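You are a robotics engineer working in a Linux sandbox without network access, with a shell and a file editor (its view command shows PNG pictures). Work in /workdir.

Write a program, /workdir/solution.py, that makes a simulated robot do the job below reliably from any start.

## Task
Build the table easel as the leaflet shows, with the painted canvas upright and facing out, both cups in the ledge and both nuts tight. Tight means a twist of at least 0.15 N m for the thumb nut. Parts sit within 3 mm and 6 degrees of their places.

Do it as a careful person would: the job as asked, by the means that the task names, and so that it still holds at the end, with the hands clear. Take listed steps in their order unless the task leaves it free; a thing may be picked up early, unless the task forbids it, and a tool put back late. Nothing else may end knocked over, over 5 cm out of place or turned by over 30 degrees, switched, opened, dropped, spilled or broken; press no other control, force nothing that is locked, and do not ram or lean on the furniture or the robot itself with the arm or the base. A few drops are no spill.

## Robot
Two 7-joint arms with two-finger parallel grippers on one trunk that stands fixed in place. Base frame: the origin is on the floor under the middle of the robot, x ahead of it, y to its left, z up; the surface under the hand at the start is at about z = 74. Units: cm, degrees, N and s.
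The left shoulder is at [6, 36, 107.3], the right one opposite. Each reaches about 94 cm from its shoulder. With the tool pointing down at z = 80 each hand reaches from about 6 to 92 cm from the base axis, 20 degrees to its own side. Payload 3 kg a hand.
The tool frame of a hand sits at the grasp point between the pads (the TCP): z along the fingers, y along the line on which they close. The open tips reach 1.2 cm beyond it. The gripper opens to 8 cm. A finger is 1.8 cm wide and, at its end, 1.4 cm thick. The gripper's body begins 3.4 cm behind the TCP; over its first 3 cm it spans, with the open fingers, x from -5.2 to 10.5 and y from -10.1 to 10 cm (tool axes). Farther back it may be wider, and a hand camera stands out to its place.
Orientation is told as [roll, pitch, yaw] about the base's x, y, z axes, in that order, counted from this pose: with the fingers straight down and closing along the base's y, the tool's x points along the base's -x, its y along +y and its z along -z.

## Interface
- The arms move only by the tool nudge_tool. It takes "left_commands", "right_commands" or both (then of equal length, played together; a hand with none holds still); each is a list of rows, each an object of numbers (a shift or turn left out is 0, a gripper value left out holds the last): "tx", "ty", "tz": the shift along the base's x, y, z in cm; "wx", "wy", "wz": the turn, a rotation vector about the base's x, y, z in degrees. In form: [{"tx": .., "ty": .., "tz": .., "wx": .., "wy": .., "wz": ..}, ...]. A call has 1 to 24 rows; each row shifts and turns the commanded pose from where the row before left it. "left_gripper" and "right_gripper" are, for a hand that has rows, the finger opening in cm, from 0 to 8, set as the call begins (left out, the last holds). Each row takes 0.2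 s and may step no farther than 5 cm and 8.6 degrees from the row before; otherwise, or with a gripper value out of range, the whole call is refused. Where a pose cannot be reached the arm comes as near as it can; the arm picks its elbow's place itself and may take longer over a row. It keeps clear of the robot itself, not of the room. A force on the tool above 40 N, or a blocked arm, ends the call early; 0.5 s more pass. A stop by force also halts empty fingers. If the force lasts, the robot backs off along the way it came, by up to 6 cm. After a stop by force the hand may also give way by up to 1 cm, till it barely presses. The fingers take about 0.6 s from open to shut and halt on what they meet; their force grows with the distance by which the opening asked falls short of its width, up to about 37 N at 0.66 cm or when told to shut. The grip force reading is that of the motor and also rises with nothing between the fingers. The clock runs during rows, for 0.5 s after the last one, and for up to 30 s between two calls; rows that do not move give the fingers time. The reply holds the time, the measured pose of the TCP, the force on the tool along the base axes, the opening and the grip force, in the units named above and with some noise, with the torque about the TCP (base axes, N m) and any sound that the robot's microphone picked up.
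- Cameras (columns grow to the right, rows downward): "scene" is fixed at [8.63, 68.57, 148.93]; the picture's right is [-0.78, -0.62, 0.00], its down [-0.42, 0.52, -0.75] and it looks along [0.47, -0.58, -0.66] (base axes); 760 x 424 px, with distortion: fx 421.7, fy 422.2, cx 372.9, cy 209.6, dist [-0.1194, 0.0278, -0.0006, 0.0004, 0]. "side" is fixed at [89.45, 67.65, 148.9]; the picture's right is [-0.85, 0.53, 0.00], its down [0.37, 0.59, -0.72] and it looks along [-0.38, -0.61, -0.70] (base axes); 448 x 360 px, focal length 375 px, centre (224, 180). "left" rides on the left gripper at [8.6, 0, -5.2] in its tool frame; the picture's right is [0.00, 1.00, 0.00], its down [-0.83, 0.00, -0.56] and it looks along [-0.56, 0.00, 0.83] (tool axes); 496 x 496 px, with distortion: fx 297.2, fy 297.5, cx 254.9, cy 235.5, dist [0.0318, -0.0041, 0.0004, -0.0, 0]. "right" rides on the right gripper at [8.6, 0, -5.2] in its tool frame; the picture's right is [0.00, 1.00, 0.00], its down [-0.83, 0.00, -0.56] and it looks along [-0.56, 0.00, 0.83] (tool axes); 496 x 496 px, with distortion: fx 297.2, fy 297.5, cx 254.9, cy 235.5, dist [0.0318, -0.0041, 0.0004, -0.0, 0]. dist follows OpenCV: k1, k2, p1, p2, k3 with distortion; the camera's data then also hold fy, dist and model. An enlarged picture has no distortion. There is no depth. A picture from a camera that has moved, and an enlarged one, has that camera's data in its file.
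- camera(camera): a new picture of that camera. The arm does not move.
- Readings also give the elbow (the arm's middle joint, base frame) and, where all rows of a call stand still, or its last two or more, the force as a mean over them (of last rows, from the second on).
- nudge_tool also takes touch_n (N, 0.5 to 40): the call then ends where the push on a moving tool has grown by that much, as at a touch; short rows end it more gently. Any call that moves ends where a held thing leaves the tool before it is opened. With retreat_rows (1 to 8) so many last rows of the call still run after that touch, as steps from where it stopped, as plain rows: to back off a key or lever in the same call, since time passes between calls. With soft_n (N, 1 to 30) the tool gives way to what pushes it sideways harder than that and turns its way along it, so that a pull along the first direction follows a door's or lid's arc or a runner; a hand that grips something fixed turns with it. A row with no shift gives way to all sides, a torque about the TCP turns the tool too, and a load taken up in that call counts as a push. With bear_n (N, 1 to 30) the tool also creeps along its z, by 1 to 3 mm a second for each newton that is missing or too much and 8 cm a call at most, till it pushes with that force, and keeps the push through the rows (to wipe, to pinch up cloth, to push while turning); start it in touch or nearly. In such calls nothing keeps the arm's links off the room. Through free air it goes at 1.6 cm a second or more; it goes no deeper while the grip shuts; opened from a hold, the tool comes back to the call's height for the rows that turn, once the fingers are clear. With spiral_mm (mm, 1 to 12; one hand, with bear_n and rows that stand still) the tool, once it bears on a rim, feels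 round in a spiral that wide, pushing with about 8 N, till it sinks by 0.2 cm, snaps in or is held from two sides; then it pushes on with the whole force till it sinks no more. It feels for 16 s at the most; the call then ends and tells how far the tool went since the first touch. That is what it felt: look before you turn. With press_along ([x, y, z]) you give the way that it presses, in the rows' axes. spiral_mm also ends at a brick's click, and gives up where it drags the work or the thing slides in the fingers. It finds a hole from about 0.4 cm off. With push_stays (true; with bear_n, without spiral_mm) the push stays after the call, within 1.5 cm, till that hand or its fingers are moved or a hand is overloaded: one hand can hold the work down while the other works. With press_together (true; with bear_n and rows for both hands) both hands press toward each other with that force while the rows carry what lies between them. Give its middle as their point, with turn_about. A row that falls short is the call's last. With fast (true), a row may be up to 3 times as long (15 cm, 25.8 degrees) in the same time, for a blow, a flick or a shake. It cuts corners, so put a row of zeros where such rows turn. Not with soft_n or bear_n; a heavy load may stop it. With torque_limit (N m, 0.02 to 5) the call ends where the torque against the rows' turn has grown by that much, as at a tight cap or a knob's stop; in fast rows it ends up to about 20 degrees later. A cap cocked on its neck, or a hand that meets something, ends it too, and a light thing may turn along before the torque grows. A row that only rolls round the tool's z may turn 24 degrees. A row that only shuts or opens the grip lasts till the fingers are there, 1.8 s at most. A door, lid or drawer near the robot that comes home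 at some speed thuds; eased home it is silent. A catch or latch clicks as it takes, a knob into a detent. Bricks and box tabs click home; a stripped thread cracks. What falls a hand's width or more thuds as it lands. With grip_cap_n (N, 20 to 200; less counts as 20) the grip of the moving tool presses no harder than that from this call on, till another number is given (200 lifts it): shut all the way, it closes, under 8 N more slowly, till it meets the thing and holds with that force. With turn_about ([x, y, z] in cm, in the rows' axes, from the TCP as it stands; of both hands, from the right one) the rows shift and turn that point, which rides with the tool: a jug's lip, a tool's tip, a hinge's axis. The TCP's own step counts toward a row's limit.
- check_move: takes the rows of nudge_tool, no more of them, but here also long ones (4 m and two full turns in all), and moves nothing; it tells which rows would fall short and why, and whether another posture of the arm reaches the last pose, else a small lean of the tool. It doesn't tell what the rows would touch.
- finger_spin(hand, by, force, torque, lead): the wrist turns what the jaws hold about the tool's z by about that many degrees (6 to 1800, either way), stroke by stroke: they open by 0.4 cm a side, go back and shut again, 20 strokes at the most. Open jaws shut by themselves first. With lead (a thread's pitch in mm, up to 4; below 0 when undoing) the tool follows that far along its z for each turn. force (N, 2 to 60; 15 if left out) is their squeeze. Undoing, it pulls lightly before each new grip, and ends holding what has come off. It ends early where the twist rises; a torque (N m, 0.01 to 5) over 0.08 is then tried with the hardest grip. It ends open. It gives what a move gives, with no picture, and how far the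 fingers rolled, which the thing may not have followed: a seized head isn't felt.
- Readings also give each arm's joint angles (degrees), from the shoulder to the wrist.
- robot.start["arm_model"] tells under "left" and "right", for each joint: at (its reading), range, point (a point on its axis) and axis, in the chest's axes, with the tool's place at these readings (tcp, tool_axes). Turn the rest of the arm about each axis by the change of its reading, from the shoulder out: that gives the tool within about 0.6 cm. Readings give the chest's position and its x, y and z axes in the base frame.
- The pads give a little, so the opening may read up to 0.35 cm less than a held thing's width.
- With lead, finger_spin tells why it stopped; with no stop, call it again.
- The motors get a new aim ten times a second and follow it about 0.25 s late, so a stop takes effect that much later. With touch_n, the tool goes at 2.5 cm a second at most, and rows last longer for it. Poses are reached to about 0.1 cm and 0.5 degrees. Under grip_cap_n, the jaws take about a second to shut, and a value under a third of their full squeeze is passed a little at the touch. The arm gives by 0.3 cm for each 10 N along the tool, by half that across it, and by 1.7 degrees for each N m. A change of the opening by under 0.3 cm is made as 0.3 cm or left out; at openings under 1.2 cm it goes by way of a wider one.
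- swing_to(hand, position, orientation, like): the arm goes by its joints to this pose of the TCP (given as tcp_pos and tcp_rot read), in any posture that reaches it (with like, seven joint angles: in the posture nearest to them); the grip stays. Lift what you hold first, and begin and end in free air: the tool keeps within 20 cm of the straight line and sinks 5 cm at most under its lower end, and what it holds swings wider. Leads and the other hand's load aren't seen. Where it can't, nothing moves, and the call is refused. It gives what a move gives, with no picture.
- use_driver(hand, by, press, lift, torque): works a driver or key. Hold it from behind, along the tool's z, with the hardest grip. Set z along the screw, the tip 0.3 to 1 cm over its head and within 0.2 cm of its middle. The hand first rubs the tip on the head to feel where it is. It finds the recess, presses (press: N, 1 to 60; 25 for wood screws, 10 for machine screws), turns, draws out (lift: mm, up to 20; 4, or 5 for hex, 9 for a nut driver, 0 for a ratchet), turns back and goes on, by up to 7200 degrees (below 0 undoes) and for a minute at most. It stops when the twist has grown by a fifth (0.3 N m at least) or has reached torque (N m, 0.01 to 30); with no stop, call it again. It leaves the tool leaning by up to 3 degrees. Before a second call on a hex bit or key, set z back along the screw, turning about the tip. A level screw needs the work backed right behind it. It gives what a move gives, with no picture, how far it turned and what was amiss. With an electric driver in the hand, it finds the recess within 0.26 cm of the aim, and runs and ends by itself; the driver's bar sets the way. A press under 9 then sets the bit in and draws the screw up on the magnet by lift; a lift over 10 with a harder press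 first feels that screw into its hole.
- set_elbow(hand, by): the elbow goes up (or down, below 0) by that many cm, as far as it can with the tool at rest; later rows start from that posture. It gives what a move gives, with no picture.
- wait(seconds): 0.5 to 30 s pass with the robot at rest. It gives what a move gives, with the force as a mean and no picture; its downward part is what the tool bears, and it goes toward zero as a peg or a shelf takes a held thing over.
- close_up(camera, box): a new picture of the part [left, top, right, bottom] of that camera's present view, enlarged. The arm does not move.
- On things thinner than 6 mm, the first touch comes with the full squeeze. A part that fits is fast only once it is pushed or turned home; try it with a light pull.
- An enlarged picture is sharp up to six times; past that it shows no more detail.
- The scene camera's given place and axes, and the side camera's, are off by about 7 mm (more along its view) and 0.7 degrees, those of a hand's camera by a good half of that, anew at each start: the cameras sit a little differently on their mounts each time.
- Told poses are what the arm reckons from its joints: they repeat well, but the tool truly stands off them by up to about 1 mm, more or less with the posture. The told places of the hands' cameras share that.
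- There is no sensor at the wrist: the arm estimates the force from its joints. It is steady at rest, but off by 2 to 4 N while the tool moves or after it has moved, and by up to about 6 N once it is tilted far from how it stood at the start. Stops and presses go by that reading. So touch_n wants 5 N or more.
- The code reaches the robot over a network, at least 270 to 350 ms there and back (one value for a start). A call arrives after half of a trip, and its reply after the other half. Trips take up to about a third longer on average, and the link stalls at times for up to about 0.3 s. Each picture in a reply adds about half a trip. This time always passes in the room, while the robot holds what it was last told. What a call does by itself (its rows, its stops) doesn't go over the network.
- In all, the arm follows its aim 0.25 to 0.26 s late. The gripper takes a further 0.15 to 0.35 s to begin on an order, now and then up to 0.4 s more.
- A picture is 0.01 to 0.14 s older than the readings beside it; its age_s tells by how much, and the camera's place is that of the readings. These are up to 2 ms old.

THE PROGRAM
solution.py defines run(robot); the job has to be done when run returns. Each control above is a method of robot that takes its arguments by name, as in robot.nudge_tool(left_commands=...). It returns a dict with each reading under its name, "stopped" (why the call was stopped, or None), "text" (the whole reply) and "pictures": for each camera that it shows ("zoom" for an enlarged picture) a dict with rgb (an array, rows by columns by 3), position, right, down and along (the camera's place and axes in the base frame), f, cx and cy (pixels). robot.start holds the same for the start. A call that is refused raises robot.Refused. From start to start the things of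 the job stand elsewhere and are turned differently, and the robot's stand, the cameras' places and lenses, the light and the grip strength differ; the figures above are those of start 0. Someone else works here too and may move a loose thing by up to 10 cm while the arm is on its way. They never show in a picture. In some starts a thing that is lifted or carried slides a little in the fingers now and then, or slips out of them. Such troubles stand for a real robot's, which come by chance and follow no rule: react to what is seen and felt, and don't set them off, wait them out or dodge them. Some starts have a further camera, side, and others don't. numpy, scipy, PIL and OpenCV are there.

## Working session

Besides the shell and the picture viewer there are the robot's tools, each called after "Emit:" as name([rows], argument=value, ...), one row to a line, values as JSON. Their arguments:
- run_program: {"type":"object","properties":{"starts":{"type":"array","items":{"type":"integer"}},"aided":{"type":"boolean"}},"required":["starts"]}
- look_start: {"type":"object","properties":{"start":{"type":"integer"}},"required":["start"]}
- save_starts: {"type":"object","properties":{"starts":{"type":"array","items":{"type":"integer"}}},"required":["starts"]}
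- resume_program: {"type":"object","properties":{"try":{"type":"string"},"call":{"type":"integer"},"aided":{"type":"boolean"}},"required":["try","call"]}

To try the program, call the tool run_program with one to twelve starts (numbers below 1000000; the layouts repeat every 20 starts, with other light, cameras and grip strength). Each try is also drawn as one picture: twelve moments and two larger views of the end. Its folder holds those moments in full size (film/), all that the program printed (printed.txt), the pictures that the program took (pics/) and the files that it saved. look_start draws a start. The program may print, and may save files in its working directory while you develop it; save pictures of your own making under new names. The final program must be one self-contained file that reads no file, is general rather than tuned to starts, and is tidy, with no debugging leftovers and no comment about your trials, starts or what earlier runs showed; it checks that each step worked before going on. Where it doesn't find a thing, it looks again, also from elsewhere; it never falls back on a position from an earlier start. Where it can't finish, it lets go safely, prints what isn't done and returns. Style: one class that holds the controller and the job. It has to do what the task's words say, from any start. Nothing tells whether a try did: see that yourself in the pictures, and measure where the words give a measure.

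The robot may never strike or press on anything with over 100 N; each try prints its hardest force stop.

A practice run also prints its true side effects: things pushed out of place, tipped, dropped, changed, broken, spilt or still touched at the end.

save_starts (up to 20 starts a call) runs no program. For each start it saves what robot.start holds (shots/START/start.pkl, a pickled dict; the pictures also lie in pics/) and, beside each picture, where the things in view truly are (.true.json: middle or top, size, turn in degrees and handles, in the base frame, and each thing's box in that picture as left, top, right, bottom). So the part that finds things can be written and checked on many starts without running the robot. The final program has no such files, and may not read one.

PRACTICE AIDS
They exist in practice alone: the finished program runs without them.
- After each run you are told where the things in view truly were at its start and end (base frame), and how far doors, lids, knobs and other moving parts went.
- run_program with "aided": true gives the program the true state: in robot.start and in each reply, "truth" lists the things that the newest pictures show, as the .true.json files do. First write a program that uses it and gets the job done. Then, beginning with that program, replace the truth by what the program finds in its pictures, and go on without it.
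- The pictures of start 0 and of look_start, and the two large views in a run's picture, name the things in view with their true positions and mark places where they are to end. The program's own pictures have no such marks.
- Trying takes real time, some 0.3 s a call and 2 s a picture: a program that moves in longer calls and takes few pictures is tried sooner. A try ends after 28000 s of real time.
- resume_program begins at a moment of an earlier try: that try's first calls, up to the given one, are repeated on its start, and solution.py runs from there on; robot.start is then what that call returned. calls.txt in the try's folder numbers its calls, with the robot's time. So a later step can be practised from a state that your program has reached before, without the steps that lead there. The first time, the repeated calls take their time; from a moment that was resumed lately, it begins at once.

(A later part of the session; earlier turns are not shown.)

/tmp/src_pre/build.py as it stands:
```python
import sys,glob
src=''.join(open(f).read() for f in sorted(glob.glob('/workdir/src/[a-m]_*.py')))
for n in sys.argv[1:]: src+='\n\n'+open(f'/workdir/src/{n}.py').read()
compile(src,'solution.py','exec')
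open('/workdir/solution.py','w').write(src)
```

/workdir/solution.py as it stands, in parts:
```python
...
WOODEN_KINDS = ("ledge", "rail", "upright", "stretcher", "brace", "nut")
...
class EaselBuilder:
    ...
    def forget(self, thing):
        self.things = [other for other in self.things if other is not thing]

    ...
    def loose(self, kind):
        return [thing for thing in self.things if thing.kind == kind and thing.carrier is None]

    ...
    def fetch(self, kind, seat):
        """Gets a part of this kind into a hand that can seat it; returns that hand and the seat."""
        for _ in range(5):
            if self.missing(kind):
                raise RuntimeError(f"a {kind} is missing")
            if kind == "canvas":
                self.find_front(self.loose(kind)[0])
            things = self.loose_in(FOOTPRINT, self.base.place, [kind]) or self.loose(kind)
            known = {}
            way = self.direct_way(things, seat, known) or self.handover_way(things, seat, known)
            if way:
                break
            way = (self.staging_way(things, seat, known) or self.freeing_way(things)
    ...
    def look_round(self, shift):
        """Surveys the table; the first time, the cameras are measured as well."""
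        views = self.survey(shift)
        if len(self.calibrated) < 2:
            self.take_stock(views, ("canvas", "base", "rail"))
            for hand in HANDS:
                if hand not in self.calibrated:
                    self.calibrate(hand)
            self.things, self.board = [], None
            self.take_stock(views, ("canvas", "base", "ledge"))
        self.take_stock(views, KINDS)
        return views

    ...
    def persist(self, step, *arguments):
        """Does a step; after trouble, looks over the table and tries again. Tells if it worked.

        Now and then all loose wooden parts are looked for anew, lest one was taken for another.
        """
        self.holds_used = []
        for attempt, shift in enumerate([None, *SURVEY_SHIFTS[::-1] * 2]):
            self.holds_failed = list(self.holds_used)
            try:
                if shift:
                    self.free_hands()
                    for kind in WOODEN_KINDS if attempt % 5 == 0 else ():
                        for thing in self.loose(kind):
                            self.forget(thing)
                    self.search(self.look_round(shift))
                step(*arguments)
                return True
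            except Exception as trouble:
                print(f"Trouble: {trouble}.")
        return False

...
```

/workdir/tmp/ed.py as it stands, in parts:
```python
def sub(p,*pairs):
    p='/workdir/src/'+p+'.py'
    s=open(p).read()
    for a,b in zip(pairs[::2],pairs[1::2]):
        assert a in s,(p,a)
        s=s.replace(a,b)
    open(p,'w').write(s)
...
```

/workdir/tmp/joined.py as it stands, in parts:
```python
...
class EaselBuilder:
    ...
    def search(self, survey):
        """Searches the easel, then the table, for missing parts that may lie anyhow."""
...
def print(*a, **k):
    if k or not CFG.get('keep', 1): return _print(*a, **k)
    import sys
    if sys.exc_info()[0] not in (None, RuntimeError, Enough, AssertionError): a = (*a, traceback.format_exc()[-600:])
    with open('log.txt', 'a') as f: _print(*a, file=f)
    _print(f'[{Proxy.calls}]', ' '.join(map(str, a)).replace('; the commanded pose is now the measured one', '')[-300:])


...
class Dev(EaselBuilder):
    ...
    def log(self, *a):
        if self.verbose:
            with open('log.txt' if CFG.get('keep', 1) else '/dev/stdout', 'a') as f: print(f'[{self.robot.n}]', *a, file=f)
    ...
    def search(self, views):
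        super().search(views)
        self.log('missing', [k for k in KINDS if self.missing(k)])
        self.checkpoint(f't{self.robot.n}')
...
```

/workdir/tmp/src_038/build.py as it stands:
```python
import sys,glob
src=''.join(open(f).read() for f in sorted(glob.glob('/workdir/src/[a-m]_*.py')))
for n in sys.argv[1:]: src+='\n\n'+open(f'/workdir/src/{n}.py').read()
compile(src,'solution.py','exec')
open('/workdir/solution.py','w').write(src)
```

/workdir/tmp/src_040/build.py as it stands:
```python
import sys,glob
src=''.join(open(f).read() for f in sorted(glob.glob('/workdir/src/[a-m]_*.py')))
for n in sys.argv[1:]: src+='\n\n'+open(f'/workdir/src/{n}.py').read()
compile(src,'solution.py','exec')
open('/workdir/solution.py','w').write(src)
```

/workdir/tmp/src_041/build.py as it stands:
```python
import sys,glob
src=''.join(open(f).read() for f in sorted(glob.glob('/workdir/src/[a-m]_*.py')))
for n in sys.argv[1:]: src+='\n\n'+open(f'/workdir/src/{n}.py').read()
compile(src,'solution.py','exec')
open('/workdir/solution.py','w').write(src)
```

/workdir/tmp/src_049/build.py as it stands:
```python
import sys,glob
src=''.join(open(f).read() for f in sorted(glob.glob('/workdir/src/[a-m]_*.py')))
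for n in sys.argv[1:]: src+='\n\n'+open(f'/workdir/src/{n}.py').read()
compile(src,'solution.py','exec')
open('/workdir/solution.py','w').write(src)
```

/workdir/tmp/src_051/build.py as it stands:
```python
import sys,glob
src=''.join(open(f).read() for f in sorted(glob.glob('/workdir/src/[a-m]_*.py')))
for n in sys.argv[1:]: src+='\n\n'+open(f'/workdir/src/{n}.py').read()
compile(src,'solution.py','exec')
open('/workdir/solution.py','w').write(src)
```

Emit:
run_program(starts=[280,281,282,283,284,285,286,287,289,290,297,298])

```text
start 280: the program ran to its end; ended at 1875 s after 782 calls; force stops 0; side effects: none; picture: runs/051_start280/film.png
truly, at the start (base frame, cm): easel base middle [56.8, 10.8, 76.2], turned -178.0 degrees; front stretcher middle [49.9, 28.9, 75.8], turned -88.0 degrees; upright middle [40.1, 32.1, 75.8], turned -147.0 degrees; corner brace middle [42.5, -7.4, 75.6], turned -109.0 degrees; corner brace middle [42.8, -15.0, 75.6], turned -109.0 degrees; upright middle [45.1, 32.3, 75.8], turned -147.0 degrees; corner brace middle [43.0, -22.7, 75.6], turned -109.0 degrees; corner brace middle [43.2, -30.4, 75.6], turned -109.0 degrees; canvas ledge middle [58.9, 37.8, 75.8], turned 76.0 degrees; painted canvas middle [65.0, -14.7, 82.4], turned -88.0 degrees; clamp rail middle [56.8, -14.4, 75.8], turned -88.0 degrees; dipper cup middle [59.7, -28.6, 76.6], turned 96.0 degrees; dipper cup middle [73.1, -15.4, 75.5], turned 96.0 degrees; thumb nut middle [50.2, -4.6, 75.5], turned 57.0 degrees; thumb nut middle [48.7, -13.3, 75.5], turned -3.0 degrees; folded white t-shirt middle [48.7, -51.9, 77.1], turned -89.0 degrees
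truly, at the end (base frame, cm): easel base middle [52.2, 9.9, 76.2], turned -88.0 degrees; front stretcher middle [44.5, 9.7, 77.8], turned 92.0 degrees; upright middle [52.5, 3.9, 88.0], turned 89.0 degrees; corner brace middle [55.2, 16.0, 79.0], turned -88.0 degrees; corner brace middle [55.6, 4.0, 79.0], turned -88.0 degrees; upright middle [52.1, 15.9, 88.0], turned 178.0 degrees; corner brace middle [48.9, 15.8, 79.0], turned 92.0 degrees; corner brace middle [49.3, 3.8, 79.0], turned 92.0 degrees; canvas ledge middle [51.2, 9.9, 82.4], turned -88.0 degrees; painted canvas middle [50.1, 9.9, 90.2], turned -88.0 degrees; clamp rail middle [51.1, 10.0, 98.0], turned -88.0 degrees; dipper cup middle [51.6, -1.0, 84.0], turned 49.0 degrees; dipper cup middle [51.0, 20.9, 84.0], turned -66.0 degrees; thumb nut middle [52.1, 15.9, 99.5], turned -49.0 degrees; thumb nut middle [52.5, 3.9, 99.5], turned -56.0 degrees; folded white t-shirt middle [48.7, -51.9, 77.1], turned -89.0 degrees
The easel is built.

start 281: the program ran to its end; ended at 1820 s after 787 calls; force stops 0; side effects: none; picture: runs/051_start281/film.png
truly, at the start (base frame, cm): easel base middle [73.2, 7.4, 76.1], turned -101.0 degrees; front stretcher middle [56.9, 29.0, 75.8], turned -90.0 degrees; upright middle [47.2, 32.5, 75.8], turned -170.0 degrees; corner brace middle [48.4, -7.0, 75.6], turned -115.0 degrees; corner brace middle [48.4, -14.7, 75.6], turned -115.0 degrees; upright middle [52.2, 32.5, 75.8], turned -170.0 degrees; corner brace middle [48.4, -22.4, 75.6], turned -115.0 degrees; corner brace middle [48.4, -30.1, 75.6], turned -115.0 degrees; canvas ledge middle [67.9, 34.5, 75.8], turned -80.0 degrees; painted canvas middle [70.7, -15.0, 82.4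], turned -90.0 degrees; clamp rail middle [62.5, -14.5, 75.8], turned -90.0 degrees; dipper cup middle [59.8, -32.5, 76.6], turned 70.0 degrees; dipper cup middle [42.3, -0.8, 75.7], turned -15.0 degrees; thumb nut middle [59.3, -3.3, 75.5], turned -85.0 degrees; thumb nut middle [54.1, -3.0, 75.5], turned 63.0 degrees; long grey parts board middle [59.2, 7.0, 75.0], turned -90.0 degrees
truly, at the end (base frame, cm): easel base middle [54.6, 10.0, 76.2], turned -90.0 degrees; front stretcher middle [46.9, 10.0, 77.8], turned 90.0 degrees; upright middle [54.5, 15.9, 88.0], turned -94.0 degrees; corner brace middle [57.7, 16.0, 79.0], turned -90.0 degrees; corner brace middle [57.7, 4.0, 79.0], turned -90.0 degrees; upright middle [54.6, 4.0, 88.0], turned -93.0 degrees; corner brace middle [51.4, 4.0, 79.0], turned 90.0 degrees; corner brace middle [51.4, 16.0, 79.0], turned 90.0 degrees; canvas ledge middle [53.6, 10.0, 82.4], turned -90.0 degrees; painted canvas middle [52.4, 9.9, 90.2], turned -90.0 degrees; clamp rail middle [53.3, 10.0, 98.0], turned -90.0 degrees; dipper cup middle [53.6, -1.0, 84.0], turned -3.0 degrees; dipper cup middle [53.5, 20.9, 84.0], turned 162.0 degrees; thumb nut middle [54.5, 15.9, 99.5], turned -73.0 degrees; thumb nut middle [54.6, 4.0, 99.5], turned -165.0 degrees; folded white t-shirt middle [53.7, -52.0, 77.1], turned -89.0 degrees
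The easel is built.

start 282: the program ran to its end; ended at 1860 s after 800 calls; force stops 0; side effects: none; picture: runs/051_start282/film.png
truly, at the start (base frame, cm): easel base middle [64.9, 17.0, 76.2], turned -90.0 degrees; front stretcher middle [60.6, 39.0, 75.8], turned -90.0 degrees; upright middle [50.9, 42.5, 75.8], turned -144.0 degrees; corner brace middle [52.2, 3.0, 75.6], turned -110.0 degrees; corner brace middle [52.2, -4.7, 75.6], turned -110.0 degrees; upright middle [55.9, 42.5, 75.8], turned -144.0 degrees; corner brace middle [52.2, -12.4, 75.6], turned -110.0 degrees; corner brace middle [52.2, -20.1, 75.6], turned -110.0 degrees; canvas ledge middle [71.3, 44.6, 75.8], turned 113.0 degrees; painted canvas middle [74.4, -5.0, 82.4], turned -90.0 degrees; clamp rail middle [66.2, -4.5, 75.8], turned -90.0 degrees; dipper cup middle [48.1, 21.6, 76.6], turned 78.0 degrees; dipper cup middle [69.0, -18.5, 76.6], turned 59.0 degrees; thumb nut middle [59.1, 3.5, 75.5], turned 90.0 degrees; thumb nut middle [59.1, -2.5, 75.5], turned 90.0 degrees; long grey parts board middle [62.9, 17.0, 75.0], turned -90.0 degrees
truly, at the end (base frame, cm): easel base middle [58.5, 19.9, 76.2], turned -90.0 degrees; front stretcher middle [50.8, 20.0, 77.8], turned 90.0 degrees; upright middle [58.5, 25.9, 88.0], turned -94.0 degrees; corner brace middle [61.7, 25.9, 79.0], turned -91.0 degrees; corner brace middle [55.4, 25.9, 79.0], turned 90.0 degrees; upright middle [58.5, 13.9, 88.0], turned -94.0 degrees; corner brace middle [61.7, 13.9, 79.0], turned -90.0 degrees; corner brace middle [55.3, 13.9, 79.0], turned 89.0 degrees; canvas ledge middle [57.5, 19.9, 82.4], turned -90.0 degrees; painted canvas middle [56.4, 19.9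, 90.2], turned -90.0 degrees; clamp rail middle [57.3, 19.9, 98.0], turned -90.0 degrees; dipper cup middle [57.4, 9.0, 84.0], turned -9.0 degrees; dipper cup middle [57.6, 30.8, 84.0], turned -17.0 degrees; thumb nut middle [58.5, 25.8, 99.5], turned 106.0 degrees; thumb nut middle [58.5, 14.0, 99.5], turned -57.0 degrees; folded white t-shirt middle [58.7, -42.0, 77.1], turned -89.0 degrees
Trouble: the base is not where it was expected.
The easel is built.

start 283: the program ran to its end; ended at 1786 s after 758 calls; force stops 0; side effects: none; picture: runs/051_start283/film.png
truly, at the start (base frame, cm): easel base middle [57.8, 8.9, 76.1], turned -92.0 degrees; front stretcher middle [45.1, 29.7, 75.8], turned -91.0 degrees; upright middle [35.4, 33.5, 75.8], turned -165.0 degrees; corner brace middle [35.7, -6.1, 75.6], turned -114.0 degrees; corner brace middle [35.5, -13.8, 75.6], turned -114.0 degrees; upright middle [40.4, 33.4, 75.8], turned -165.0 degrees; corner brace middle [35.3, -21.5, 75.6], turned -114.0 degrees; corner brace middle [35.1, -29.2, 75.6], turned -114.0 degrees; canvas ledge middle [53.9, 33.0, 75.8], turned -91.0 degrees; painted canvas middle [57.7, -14.6, 82.4], turned -91.0 degrees; clamp rail middle [49.6, -13.9, 75.8], turned -91.0 degrees; dipper cup middle [35.3, 1.1, 76.6], turned -85.0 degrees; dipper cup middle [40.7, -37.5, 75.5], turned -4.0 degrees; thumb nut middle [41.8, -3.8, 75.5], turned -147.0 degrees; thumb nut middle [41.9, -14.5, 75.5], turned -78.0 degrees; yellow t-shirt middle [70.7, -50.4, 76.8], its own corners (two of the hem, then the upper outer ends) [[77.0, -52.2, 74.2], [74.1, -43.5, 74.2], [71.1, -40.8, 74.1], [75.1, -58.6, 74.1]], the middle of its top edge [60.7, -48.3, 74.2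], 20% lying open
truly, at the end (base frame, cm): easel base middle [51.4, 10.5, 76.2], turned -92.0 degrees; front stretcher middle [43.7, 10.8, 77.8], turned 88.0 degrees; upright middle [51.2, 4.5, 88.0], turned -95.0 degrees; corner brace middle [54.8, 16.4, 79.0], turned -92.0 degrees; corner brace middle [54.4, 4.4, 79.0], turned -92.0 degrees; upright middle [51.6, 16.5, 88.0], turned 174.0 degrees; corner brace middle [48.4, 16.6, 79.0], turned 88.0 degrees; corner brace middle [48.0, 4.6, 79.0], turned 88.0 degrees; canvas ledge middle [50.4, 10.5, 82.4], turned -92.0 degrees; painted canvas middle [49.2, 10.5, 90.2], turned -92.0 degrees; clamp rail middle [50.1, 10.6, 98.0], turned -92.0 degrees; dipper cup middle [50.0, -0.4, 84.0], turned -99.0 degrees; dipper cup middle [50.7, 21.5, 84.0], turned -39.0 degrees; thumb nut middle [51.5, 16.4, 99.5], turned -100.0 degrees; thumb nut middle [51.2, 4.6, 99.5], turned -44.0 degrees; yellow t-shirt middle [70.7, -50.4, 76.8], its own corners (two of the hem, then the upper outer ends) [[77.0, -52.2, 74.2], [74.1, -43.5, 74.2], [71.1, -40.8, 74.1], [75.1, -58.6, 74.1]], the middle of its top edge [60.7, -48.3, 74.2], 20% lying open
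The easel is built.

start 284: the program ran to its end; ended at 1895 s after 810 calls; force stops 0; side effects: none; picture: runs/051_start284/film.png
truly, at the start (base frame, cm): easel base middle [62.9, 17.9, 76.2], turned 97.0 degrees; front stretcher middle [53.9, 36.6, 75.8], turned -90.0 degrees; upright middle [44.2, 40.2, 75.8], turned -163.0 degrees; corner brace middle [45.4, 0.6, 75.6], turned -112.0 degrees; corner brace middle [45.4, -7.1, 75.6], turned -112.0 degrees; upright middle [49.2, 40.1, 75.8], turned -163.0 degrees; corner brace middle [45.4, -14.8, 75.6], turned -112.0 degrees; corner brace middle [45.4, -22.5, 75.6], turned -112.0 degrees; canvas ledge middle [71.0, 42.7, 75.8], turned 28.0 degrees; painted canvas middle [67.6, -7.4, 82.4], turned -90.0 degrees; clamp rail middle [59.4, -6.9, 75.8], turned -90.0 degrees; dipper cup middle [56.3, -25.3, 76.6], turned -121.0 degrees; dipper cup middle [43.5, 9.7, 76.6], turned -46.0 degrees; thumb nut middle [54.5, 4.1, 75.5], turned -86.0 degrees; thumb nut middle [50.7, -5.5, 75.5], turned -155.0 degrees; long grey parts board middle [56.2, 14.6, 75.0], turned -90.0 degrees
truly, at the end (base frame, cm): easel base middle [51.9, 17.5, 76.2], turned -90.0 degrees; front stretcher middle [44.3, 17.5, 77.8], turned 90.0 degrees; upright middle [51.9, 23.5, 88.0], turned 178.0 degrees; corner brace middle [55.1, 11.5, 79.0], turned -89.0 degrees; corner brace middle [55.1, 23.6, 79.0], turned -91.0 degrees; upright middle [52.0, 11.5, 88.0], turned 178.0 degrees; corner brace middle [48.8, 23.5, 79.0], turned 90.0 degrees; corner brace middle [48.8, 11.5, 79.0], turned 90.0 degrees; canvas ledge middle [50.9, 17.5, 82.4], turned -90.0 degrees; painted canvas middle [49.7, 17.5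, 90.2], turned -90.0 degrees; clamp rail middle [50.7, 17.5, 98.0], turned -90.0 degrees; dipper cup middle [51.0, 6.5, 84.0], turned 154.0 degrees; dipper cup middle [50.9, 28.5, 84.0], turned 6.0 degrees; thumb nut middle [52.0, 11.5, 99.5], turned 9.0 degrees; thumb nut middle [51.9, 23.5, 99.5], turned 32.0 degrees; folded white t-shirt middle [53.7, -47.0, 77.1], turned -89.0 degrees
The easel is built.

start 285: the program ran to its end; ended at 2061 s after 883 calls; force stops 0; side effects: none; picture: runs/051_start285/film.png
truly, at the start (base frame, cm): easel base middle [44.7, 21.7, 76.2], turned -88.0 degrees; front stretcher middle [39.7, 43.6, 75.8], turned -88.0 degrees; upright middle [29.9, 46.8, 75.8], turned -165.0 degrees; corner brace middle [32.3, 7.3, 75.6], turned -110.0 degrees; corner brace middle [32.6, -0.4, 75.6], turned -110.0 degrees; upright middle [34.9, 46.9, 75.8], turned -165.0 degrees; corner brace middle [32.8, -8.1, 75.6], turned -110.0 degrees; corner brace middle [33.1, -15.8, 75.6], turned -110.0 degrees; canvas ledge middle [57.0, 51.0, 75.8], turned 56.0 degrees; painted canvas middle [54.8, 0.0, 82.4], turned -88.0 degrees; clamp rail middle [46.6, 0.2, 75.8], turned -88.0 degrees; dipper cup middle [53.3, -10.9, 76.6], turned -77.0 degrees; dipper cup middle [41.3, -14.9, 76.6], turned 35.0 degrees; thumb nut middle [39.3, 8.0, 75.5], turned 92.0 degrees; thumb nut middle [40.4, -0.9, 75.5], turned -112.0 degrees; long grey parts board middle [42.7, 21.6, 75.0], turned -88.0 degrees
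truly, at the end (base frame, cm): easel base middle [47.1, 24.9, 76.2], turned -88.0 degrees; front stretcher middle [39.4, 24.7, 77.8], turned -88.0 degrees; upright middle [46.9, 30.9, 88.0], turned -2.0 degrees; corner brace middle [50.5, 19.0, 79.0], turned -88.0 degrees; corner brace middle [50.1, 31.0, 79.0], turned -88.0 degrees; upright middle [47.3, 18.9, 88.0], turned -2.0 degrees; corner brace middle [43.8, 30.8, 79.0], turned 92.0 degrees; corner brace middle [44.2, 18.8, 79.0], turned 92.0 degrees; canvas ledge middle [46.1, 24.9, 82.4], turned -88.0 degrees; painted canvas middle [45.0, 24.8, 90.2], turned -88.0 degrees; clamp rail middle [45.9, 25.0, 98.0], turned -88.0 degrees; dipper cup middle [46.5, 13.9, 84.0], turned -157.0 degrees; dipper cup middle [45.7, 35.9, 84.0], turned 170.0 degrees; thumb nut middle [47.3, 18.9, 99.5], turned 152.0 degrees; thumb nut middle [46.9, 30.9, 99.5], turned -163.0 degrees; yellow petal middle [56.2, -77.0, 74.8], turned 8.0 degrees
Trouble: the base is not where it was expected.
Trouble: the easel is not where it was expected.
Trouble: the left hand was stopped (stopped in row 5 (left hand): the held thing left the tool; the commanded pose is now the measured one).
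The easel is built.

start 286: the program ran to its end; ended at 1860 s after 773 calls; force stops 0; side effects: none; picture: runs/051_start286/film.png
truly, at the start (base frame, cm): easel base middle [55.4, 7.2, 76.2], turned 171.0 degrees; front stretcher middle [50.0, 28.6, 75.8], turned -95.0 degrees; upright middle [40.7, 33.0, 75.8], turned -155.0 degrees; corner brace middle [38.2, -6.5, 75.6], turned -115.0 degrees; corner brace middle [37.5, -14.1, 75.6], turned -115.0 degrees; upright middle [45.7, 32.5, 75.8], turned -155.0 degrees; corner brace middle [36.8, -21.8, 75.6], turned -115.0 degrees; corner brace middle [36.1, -29.5, 75.6], turned -115.0 degrees; canvas ledge middle [61.2, 34.3, 75.8], turned -106.0 degrees; painted canvas middle [59.7, -16.5, 82.4], turned -95.0 degrees; clamp rail middle [51.6, -15.3, 75.8], turned -95.0 degrees; dipper cup middle [36.9, 1.1, 76.6], turned -170.0 degrees; dipper cup middle [43.8, -23.8, 76.6], turned -159.0 degrees; thumb nut middle [43.3, -7.0, 75.5], turned 5.0 degrees; thumb nut middle [44.7, -12.6, 75.5], turned 85.0 degrees; long grey parts board middle [50.3, 6.5, 75.0], turned -95.0 degrees
truly, at the end (base frame, cm): easel base middle [52.3, 9.2, 76.2], turned -95.0 degrees; front stretcher middle [44.6, 9.9, 77.8], turned 85.0 degrees; upright middle [51.7, 3.2, 88.0], turned -99.0 degrees; corner brace middle [56.0, 14.8, 79.0], turned -96.0 degrees; corner brace middle [54.9, 2.9, 79.0], turned -95.0 degrees; upright middle [52.8, 15.1, 88.0], turned -99.0 degrees; corner brace middle [49.7, 15.4, 79.0], turned 85.0 degrees; corner brace middle [48.6, 3.5, 79.0], turned 85.0 degrees; canvas ledge middle [51.3, 9.3, 82.4], turned -96.0 degrees; painted canvas middle [50.2, 9.3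, 90.2], turned -96.0 degrees; clamp rail middle [51.1, 9.4, 98.0], turned -95.0 degrees; dipper cup middle [52.4, 20.2, 84.0], turned 116.0 degrees; dipper cup middle [50.2, -1.6, 84.0], turned 111.0 degrees; thumb nut middle [51.7, 3.2, 99.5], turned -25.0 degrees; thumb nut middle [52.8, 15.1, 99.5], turned -61.0 degrees; folded white t-shirt middle [43.7, -52.0, 77.1], turned -89.0 degrees
The easel is built.

start 287: the program ran to its end; ended at 2424 s after 1012 calls; force stops 0; side effects: none; picture: runs/051_start287/film.png
truly, at the start (base frame, cm): easel base middle [47.9, 17.4, 76.1], turned -88.0 degrees; front stretcher middle [55.4, 38.7, 75.8], turned -89.0 degrees; upright middle [45.6, 42.0, 75.8], turned -33.0 degrees; corner brace middle [47.7, 2.5, 75.6], turned -105.0 degrees; corner brace middle [47.8, -5.2, 75.6], turned -105.0 degrees; upright middle [50.6, 42.1, 75.8], turned -33.0 degrees; corner brace middle [48.0, -12.9, 75.6], turned -105.0 degrees; corner brace middle [48.2, -20.6, 75.6], turned -105.0 degrees; canvas ledge middle [70.3, 45.7, 75.8], turned -68.0 degrees; painted canvas middle [70.1, -5.0, 82.4], turned -89.0 degrees; clamp rail middle [61.9, -4.7, 75.8], turned -89.0 degrees; dipper cup middle [59.0, -17.0, 76.6], turned -84.0 degrees; dipper cup middle [68.9, -16.2, 76.6], turned 25.0 degrees; thumb nut middle [54.6, 3.1, 75.5], turned 91.0 degrees; thumb nut middle [53.6, -4.9, 75.5], turned -3.0 degrees; long grey parts board middle [58.2, 16.7, 75.0], turned -89.0 degrees
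truly, at the end (base frame, cm): easel base middle [53.6, 19.7, 76.2], turned -89.0 degrees; front stretcher middle [45.9, 19.6, 77.8], turned 91.0 degrees; upright middle [53.4, 25.7, 88.0], turned 177.0 degrees; corner brace middle [56.6, 25.8, 79.0], turned -89.0 degrees; corner brace middle [56.9, 13.8, 79.0], turned -89.0 degrees; upright middle [53.7, 13.7, 88.0], turned -92.0 degrees; corner brace middle [50.5, 13.7, 79.0], turned 91.0 degrees; corner brace middle [50.3, 25.7, 79.0], turned 91.0 degrees; canvas ledge middle [52.5, 19.7, 82.4], turned -89.0 degrees; painted canvas middle [51.4, 19.6, 90.2], turned -89.0 degrees; clamp rail middle [52.3, 19.8, 98.0], turned -89.0 degrees; dipper cup middle [52.2, 30.6, 84.0], turned -151.0 degrees; dipper cup middle [52.8, 8.8, 84.0], turned -14.0 degrees; thumb nut middle [53.3, 25.7, 99.5], turned 145.0 degrees; thumb nut middle [53.6, 13.7, 99.5], turned 87.0 degrees; folded white t-shirt middle [53.7, -41.9, 77.1], turned -89.0 degrees
Trouble: the brace is not where it was expected.
Trouble: the left hand did not arrive (stopped in row 24 (left hand): the held thing left the tool; the commanded pose is now the measured one).
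Trouble: the left hand did not arrive (stopped in row 12 (left hand): the held thing left the tool; the commanded pose is now the measured one).
The easel is built.

start 289: the program ran to its end; ended at 2019 s after 873 calls; force stops 0; side effects: none; picture: runs/051_start289/film.png
truly, at the start (base frame, cm): easel base middle [52.2, 21.7, 76.2], turned -91.0 degrees; front stretcher middle [48.1, 43.7, 75.8], turned -91.0 degrees; upright middle [38.5, 47.3, 75.8], turned -164.0 degrees; corner brace middle [39.3, 7.8, 75.6], turned -112.0 degrees; corner brace middle [39.2, 0.1, 75.6], turned -112.0 degrees; upright middle [43.5, 47.3, 75.8], turned -164.0 degrees; corner brace middle [39.1, -7.6, 75.6], turned -112.0 degrees; corner brace middle [39.0, -15.3, 75.6], turned -112.0 degrees; canvas ledge middle [64.8, 52.1, 75.8], turned -129.0 degrees; painted canvas middle [61.4, -0.4, 82.4], turned -91.0 degrees; clamp rail middle [53.3, 0.1, 75.8], turned -91.0 degrees; dipper cup middle [57.8, -14.6, 76.6], turned -86.0 degrees; dipper cup middle [46.4, -5.4, 76.6], turned 70.0 degrees; thumb nut middle [47.9, 10.5, 75.5], turned 161.0 degrees; thumb nut middle [44.7, 0.9, 75.5], turned 13.0 degrees; long grey parts board middle [50.2, 21.7, 75.0], turned -91.0 degrees
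truly, at the end (base frame, cm): easel base middle [52.2, 24.7, 76.2], turned -91.0 degrees; front stretcher middle [44.5, 24.8, 77.8], turned -91.0 degrees; upright middle [52.3, 30.6, 88.0], turned -95.0 degrees; corner brace middle [49.1, 30.7, 79.0], turned 89.0 degrees; corner brace middle [55.4, 30.6, 79.0], turned -92.0 degrees; upright middle [52.1, 18.7, 88.0], turned 175.0 degrees; corner brace middle [55.2, 18.6, 79.0], turned -91.0 degrees; corner brace middle [48.9, 18.7, 79.0], turned 89.0 degrees; canvas ledge middle [51.2, 24.7, 82.4], turned -91.0 degrees; painted canvas middle [50.0, 24.7, 90.2], turned -91.0 degrees; clamp rail middle [51.0, 24.8, 98.0], turned -91.0 degrees; dipper cup middle [51.0, 13.7, 84.0], turned 65.0 degrees; dipper cup middle [51.4, 35.7, 84.0], turned -70.0 degrees; thumb nut middle [52.3, 30.6, 99.5], turned 105.0 degrees; thumb nut middle [52.1, 18.7, 99.5], turned -136.0 degrees; dotted petal middle [56.2, -77.0, 74.9], turned -11.0 degrees
Trouble: the right hand did not arrive (stopped in row 5 (right hand): the held thing left the tool; the commanded pose is now the measured one).
Trouble: the right hand did not arrive (stopped in row 14 (right hand): the held thing left the tool; the commanded pose is now the measured one).
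The easel is built.

start 290: the program ran to its end; ended at 1977 s after 849 calls; force stops 0; side effects: none; picture: runs/051_start290/film.png
truly, at the start (base frame, cm): easel base middle [60.1, 12.1, 76.2], turned -90.0 degrees; front stretcher middle [55.6, 34.0, 75.8], turned -90.0 degrees; upright middle [45.9, 37.5, 75.8], turned -155.0 degrees; corner brace middle [47.4, -2.0, 75.6], turned -110.0 degrees; corner brace middle [47.4, -9.7, 75.6], turned -110.0 degrees; upright middle [50.9, 37.5, 75.8], turned -155.0 degrees; corner brace middle [47.5, -17.4, 75.6], turned -110.0 degrees; corner brace middle [47.5, -25.1, 75.6], turned -110.0 degrees; canvas ledge middle [73.7, 39.2, 75.7], turned 65.0 degrees; painted canvas middle [69.7, -9.9, 82.4], turned -90.0 degrees; clamp rail middle [61.5, -9.4, 75.8], turned -90.0 degrees; dipper cup middle [75.9, 5.8, 75.7], turned 18.0 degrees; dipper cup middle [39.0, 8.6, 75.5], turned 93.0 degrees; thumb nut middle [47.6, 5.9, 75.5], turned -43.0 degrees; thumb nut middle [55.4, 0.4, 75.5], turned -7.0 degrees; long grey parts board middle [58.1, 12.1, 75.0], turned -90.0 degrees
truly, at the end (base frame, cm): easel base middle [53.5, 14.9, 76.2], turned -89.0 degrees; front stretcher middle [45.8, 14.9, 77.8], turned 90.0 degrees; upright middle [53.4, 21.0, 88.0], turned 177.0 degrees; corner brace middle [56.6, 21.0, 79.0], turned -90.0 degrees; corner brace middle [56.7, 8.9, 79.0], turned -89.0 degrees; upright middle [53.5, 9.0, 88.0], turned -93.0 degrees; corner brace middle [50.3, 20.9, 79.0], turned 91.0 degrees; corner brace middle [50.4, 8.9, 79.0], turned 91.0 degrees; canvas ledge middle [52.5, 15.0, 82.4], turned -89.0 degrees; painted canvas middle [51.3, 14.9, 90.2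], turned -89.0 degrees; clamp rail middle [52.2, 15.1, 98.1], turned -89.0 degrees; dipper cup middle [52.6, 4.0, 84.0], turned 84.0 degrees; dipper cup middle [52.4, 26.0, 84.0], turned 147.0 degrees; thumb nut middle [53.3, 21.0, 99.5], turned 124.0 degrees; thumb nut middle [53.5, 9.1, 99.6], turned 16.0 degrees; folded white t-shirt middle [53.7, -47.0, 77.1], turned -89.0 degrees
Trouble: the brace is not where it was expected.
The easel is built.

start 297: the program ran to its end; ended at 1741 s after 734 calls; force stops 0; side effects: none; picture: runs/051_start297/film.png
truly, at the start (base frame, cm): easel base middle [49.2, 12.4, 76.2], turned -92.0 degrees; front stretcher middle [45.8, 34.5, 75.8], turned -92.0 degrees; upright middle [36.2, 38.4, 75.8], turned -168.0 degrees; corner brace middle [35.9, -1.1, 75.6], turned -113.0 degrees; corner brace middle [35.6, -8.8, 75.6], turned -113.0 degrees; upright middle [41.2, 38.2, 75.8], turned -168.0 degrees; corner brace middle [35.3, -16.5, 75.6], turned -113.0 degrees; corner brace middle [35.0, -24.2, 75.6], turned -113.0 degrees; canvas ledge middle [64.2, 38.2, 75.7], turned -117.0 degrees; painted canvas middle [57.9, -10.0, 82.4], turned -92.0 degrees; clamp rail middle [49.7, -9.1, 75.8], turned -92.0 degrees; dipper cup middle [46.4, -28.0, 76.6], turned -27.0 degrees; dipper cup middle [42.3, -15.7, 76.6], turned 67.0 degrees; thumb nut middle [41.8, -2.1, 75.5], turned -33.0 degrees; thumb nut middle [42.7, -6.9, 75.5], turned 88.0 degrees; long grey parts board middle [47.2, 12.5, 75.0], turned -92.0 degrees
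truly, at the end (base frame, cm): easel base middle [52.0, 15.3, 76.2], turned -92.0 degrees; front stretcher middle [44.3, 15.6, 77.8], turned -92.0 degrees; upright middle [51.7, 9.3, 88.0], turned -94.0 degrees; corner brace middle [54.9, 9.2, 79.0], turned -92.0 degrees; corner brace middle [49.0, 21.4, 79.0], turned 88.0 degrees; upright middle [52.1, 21.3, 88.0], turned -96.0 degrees; corner brace middle [55.4, 21.2, 79.0], turned -92.0 degrees; corner brace middle [48.6, 9.4, 79.0], turned 87.0 degrees; canvas ledge middle [50.9, 15.3, 82.4], turned -92.0 degrees; painted canvas middle [49.8, 15.4, 90.2], turned -92.0 degrees; clamp rail middle [50.7, 15.4, 98.0], turned -92.0 degrees; dipper cup middle [50.5, 4.3, 84.0], turned 136.0 degrees; dipper cup middle [51.4, 26.4, 84.0], turned 140.0 degrees; thumb nut middle [52.1, 21.3, 99.5], turned -25.0 degrees; thumb nut middle [51.6, 9.3, 99.5], turned 30.0 degrees; folded white t-shirt middle [43.7, -47.0, 77.1], turned -89.0 degrees
The easel is built.

start 298: the program ran to its end; ended at 1773 s after 730 calls; force stops 0; side effects: none; picture: runs/051_start298/film.png
truly, at the start (base frame, cm): easel base middle [58.3, 23.5, 76.1], turned -79.0 degrees; front stretcher middle [46.1, 45.5, 75.8], turned -92.0 degrees; upright middle [36.6, 49.4, 75.8], turned -172.0 degrees; corner brace middle [36.2, 9.9, 75.6], turned -115.0 degrees; corner brace middle [35.9, 2.2, 75.6], turned -115.0 degrees; upright middle [41.6, 49.2, 75.8], turned -172.0 degrees; corner brace middle [35.6, -5.5, 75.6], turned -115.0 degrees; corner brace middle [35.3, -13.2, 75.6], turned -115.0 degrees; canvas ledge middle [55.1, 48.6, 75.8], turned -92.0 degrees; painted canvas middle [58.2, 1.0, 82.4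], turned -92.0 degrees; clamp rail middle [49.8, 2.2, 75.8], turned 98.0 degrees; dipper cup middle [43.8, -16.5, 76.6], turned -53.0 degrees; dipper cup middle [53.9, -13.5, 76.6], turned -81.0 degrees; thumb nut middle [43.2, 10.1, 75.5], turned 88.0 degrees; thumb nut middle [43.0, 4.1, 75.5], turned 88.0 degrees; long grey parts board middle [47.6, 23.4, 75.0], turned -92.0 degrees
truly, at the end (base frame, cm): easel base middle [52.2, 26.2, 76.2], turned -92.0 degrees; front stretcher middle [44.6, 26.5, 77.8], turned -92.0 degrees; upright middle [52.5, 32.2, 88.0], turned 174.0 degrees; corner brace middle [55.2, 20.1, 79.0], turned -92.0 degrees; corner brace middle [55.6, 32.1, 79.0], turned -92.0 degrees; upright middle [52.0, 20.2, 88.0], turned -95.0 degrees; corner brace middle [49.3, 32.3, 79.0], turned 88.0 degrees; corner brace middle [48.8, 20.4, 79.0], turned 88.0 degrees; canvas ledge middle [51.2, 26.3, 82.4], turned -92.0 degrees; painted canvas middle [50.0, 26.2, 90.2], turned -92.0 degrees; clamp rail middle [51.1, 26.3, 98.0], turned -92.0 degrees; dipper cup middle [51.6, 37.2, 84.0], turned -1.0 degrees; dipper cup middle [50.8, 15.3, 84.0], turned 157.0 degrees; thumb nut middle [52.5, 32.2, 99.5], turned 91.0 degrees; thumb nut middle [52.0, 20.2, 99.5], turned -155.0 degrees; yellow petal middle [61.2, -77.0, 74.8], turned 8.0 degrees
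The easel is built.
```

```bash
cd /workdir; pgrep -fa simb; for f in ledge rail nut cup upright; do echo "== $f: $(wc -l < tmp/sb_$f.txt) cases"; grep -E '!!|Error' tmp/sb_$f.txt | cut -c1-200; done; diff <(python3 - <<'E'
print(open('/workdir/solution.py').read())
E
) <(python3 - <<'E'
print(open('/workdir/runs/051_start280/solution.py').read())
E
) && echo same
```

```text
== ledge: 20 cases
== rail: 17 cases
== nut: 18 cases
16 L 16 [0. 0. 1.] [54. 32.] rel [-9.  2.] 42s !! no hand can take the nut where it lies
== cup: 8 cases
== upright: 20 cases
18 L 18 [0. 1. 0.] [63. 56.] rel [-30.  10.] 34s L:upr !! a upright is missing
same
```

View /workdir/runs/051_start287/film.png

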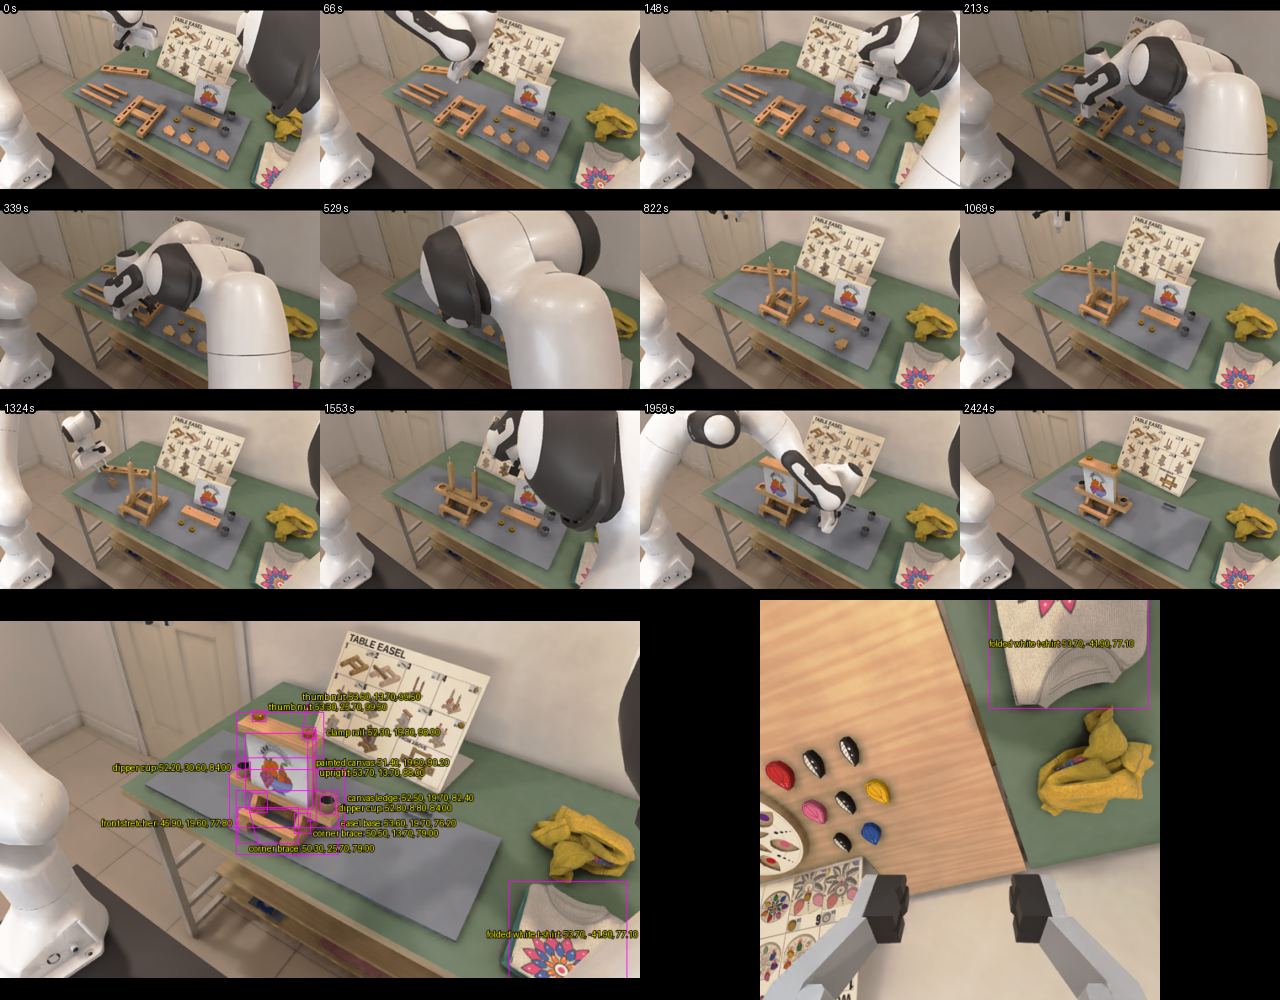

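```bash
cd /workdir; for d in runs/0[2-5]*; do p=$d/printed.txt; [ -f $p ] || continue; if grep -q -E "Not done|Enough|AssertionError" $p; then echo "$(basename $d) $(grep -c 'left the tool' $p) slips | $(grep -E 'Trouble' $p | tail -1 | cut -c1-110)"; fi; done; echo; grep -l -E "canvas (was not found|slipped)" runs/*/printed.txt; echo; grep -c "left the tool" runs/04[1-9]*/printed.txt runs/05*/printed.txt | awk -F: '{s+=$2; n++} END {print s, "slips in", n}'; cat tmp/sb_cup.txt tmp/sb_rail.txt | cut -c1-130
```

```text
035_start148 2 slips | [760] Trouble: the brace is not where it was expected.
039_start190 0 slips | [1070] Trouble: the left hand has no viewpoint.
039_start194 0 slips | [1168] Trouble: the easel is not where it was expected.
041_start225 1 slips | Trouble: there is no way to take the ledge.
049_start261 5 slips | Trouble: the left hand was stopped (stopped in row 4 (left hand): the held thing left the tool; the commanded 
049_start278 1 slips | Trouble: no hand can take the nut where it lies.

runs/037_start163/printed.txt
runs/037_start164/printed.txt
runs/037_start167/printed.txt

34 slips in 55
0 L 0 [-0. -0. -1.] [37. 25.] rel [-15. -15.] 76s R:cup down L:cup
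1 L 1 [1. 0. 0.] [ 47. -29.] rel [39. -8.] 1s L:cup
2 L 2 [-0. -0. -1.] [72. 33.] rel [-13.  14.] 33s L:cup down L:cup
3 L 3 [-0. -0. -1.] [56. 28.] rel [-18.   4.] 67s L:cup down L:cup
4 L 4 [-0. -0. -1.] [70. 14.] rel [ 4. 18.] 42s L:cup down L:cup
5 L 5 [-0. -0. -1.] [43. -3.] rel [28. -5.] 94s L:cup down L:cup
6 L 6 [1. 0. 0.] [ 50. -33.] rel [42.  1.] 1s L:cup
7 L 7 [-0. -0. -1.] [ 66. -15.] rel [35. 12.] 83s L:cup down L:cup
0 L 0 [-0. -1. -0.] [37. 25.] rel [-15. -15.] 3s R:rai Lh:rai
1 L 1 [-0. -0. -1.] [ 47. -29.] rel [39. -8.] 3s L:rai Rh:rai
2 L 2 [-0. -1. -0.] [69.  9.] rel [11. 11.] 129s R:nut down R:rai down L:rai Rh:rai
3 L 3 [-0. -1. -0.] [56. 28.] rel [-18.   4.] 2s L:rai Rh:rai
4 L 4 [0. 1. 0.] [70. 14.] rel [ 4. 18.] 3s L:rai Rh:rai
5 L 5 [0. 1. 0.] [37. 57.] rel [-33.  -9.] 4s L:rai Rh:rai
6 L 6 [-0. -0. -1.] [64. 41.] rel [-33.   8.] 2s L:rai Rh:rai
7 L 7 [-0. -1. -0.] [69. 33.] rel [-13.  15.] 3s L:rai Rh:rai
8 L 8 [0. 1. 0.] [ 49. -26.] rel [42. -2.] 3s L:rai Rh:rai
9 L 9 [-0. -0. -1.] [ 34. -11.] rel [ 36. -18.] 4s L:rai Rh:rai
10 L 10 [-0. -1. -0.] [68. 36.] rel [-20.  14.] 3s L:rai Rh:rai
11 L 11 [0. 0. 1.] [60. 50.] rel [-25.   8.] 1s L:rai
12 L 12 [0. 1. 0.] [ 37. -18.] rel [ 39. -15.] 4s L:rai Rh:rai
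13 L 13 [-0. -1. -0.] [68. -6.] rel [31. 13.] 3s L:rai Rh:rai
14 L 14 [0. 0. 1.] [28. -7.] rel [ 23. -19.] 1s R:rai
15 L 15 [-0. -1. -0.] [ 42. -29.] rel [ 38. -12.] 3s L:rai Rh:rai
16 L 16 [0. 1. 0.] [37. 24.] rel [ -3. -15.] 4s R:rai down L:rai Rh:rai
```

```bash
cd /workdir; for r in 037_start163 037_start164 037_start167; do echo "-- $r"; grep -E "UPSET|DROP|Trouble" runs/$r/log.txt | cut -c1-140 | head -4; done; echo; python3 - <<'E'
import glob,re,collections
cnt=collections.Counter(); n=0
for f in sorted(glob.glob('/workdir/runs/*/log.txt')):
    L=open(f).read().split('\n')
    if any('DROP' in l or 'UPSET' in l for l in L): continue
    last=None; full=sum(' == ' in l for l in L)>=14; n+=full
    for l in L:
        m=re.search(r'\] take (\w+)',l)
        if m: last=m.group(1)
        if 'Trouble' in l and ('left the tool' in l or 'slipped' in l): cnt[last]+=1; (last=='canvas') and print(f)
print(n,cnt)
E
cat runs/049_start261/printed.txt | cut -c1-150
```

```text
-- 037_start163
Trouble: the canvas was not found.
[554] DROP rail [ 44.6   2.5 104.2] on base [ 8.1 -6.4 29.4]
Trouble: the left hand did not arrive (the held thing left the tool).
Trouble: no hand can take the rail where it lies.
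-- 037_start164
[254] DROP upright [46.7 23.4 99. ] on base [-5.9 -5.3 24.2]
Trouble: the right hand did not arrive (the held thing left the tool).
[569] DROP brace [ 58.9  23.7 102.6] on base [-6.1  6.8 27.7]
Trouble: the left hand did not arrive (the held thing left the tool).
-- 037_start167
Trouble: the left hand did not arrive (stopped in row 4 (left hand): the held thing left the tool; the commanded pose is now the measured on
Trouble: the left hand did not arrive (stopped in row 7 (left hand): the held thing left the tool; the commanded pose is now the measured on
Trouble: the ledge is not where it was expected.
[712] DROP canvas [ 51.9  15.1 110.3] on base [ 4.6 -1.8 35.4]

33 Counter({'upright': 8, 'nut': 7, 'brace': 6, 'cup': 5, 'rail': 1, 'ledge': 1, 'stretcher': 1})
Trouble: the left hand did not arrive (stopped in row 6 (left hand): the held thing left the tool; the commanded pose is now the measured one).
Trouble: the left hand did not arrive (stopped in row 3 (left hand): the held thing left the tool; the commanded pose is now the measured one).
Trouble: the left hand did not arrive (stopped in row 8 (left hand): the held thing left the tool; the commanded pose is now the measured one).
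Trouble: the left hand did not arrive (stopped in row 3 (left hand): the held thing left the tool; the commanded pose is now the measured one).
Trouble: there is no way to take the brace.
Trouble: there is no way to take the brace.
Trouble: there is no way to take the brace.
Trouble: the brace lies another way round.
Trouble: there is no way to take the brace.
Trouble: the left hand was stopped (stopped in row 4 (left hand): the held thing left the tool; the commanded pose is now the measured one).
Not done: fit the brace, fit the ledge, fit the canvas, fit the rail, fit the nut, fit the nut, fit the cup, fit the cup
```

```bash
cd /workdir/tmp; cat > e.py <<'E'
from ed import *
sub('g_job','''                    for kind in WOODEN_KINDS if attempt % 5 == 0 else ():
                        for thing in self.loose(kind):
                            self.forget(thing)
''','''                    if attempt % 5 == 0:
                        self.things = [thing for thing in self.things
                                       if thing.carrier or thing.kind not in WOODEN_KINDS]
''',
'''        """Surveys the table; the first time, the cameras are measured as well."""
''','''        """Surveys the table; the first time, the cameras are measured as well.

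        The large things are found first, so that a print on a cloth isn't taken for a small part.
        """
''')
sub('f_handle','f"a {kind} is missing"','f"not every {kind} was found"')
E
python3 e.py; cd ..; python3 src/build.py; awk 'length>100' solution.py | wc -l; python3 -c "import ast;ast.parse(open('solution.py').read())"; grep -n -i -E "open\(|pickle|json|truth|debug|TODO|start [0-9]|trial[^s]|earlier" solution.py; grep -c "^class " solution.py; grep -n "print(" solution.py; rm -rf tmp/src_052; cp -r src tmp/src_052
```

```text
0
1
2097:                print(f"Trouble: {trouble}.")
2108:        print("Not done: " + ", ".join(job[0] for job in jobs) if jobs else "The easel is built.")
```

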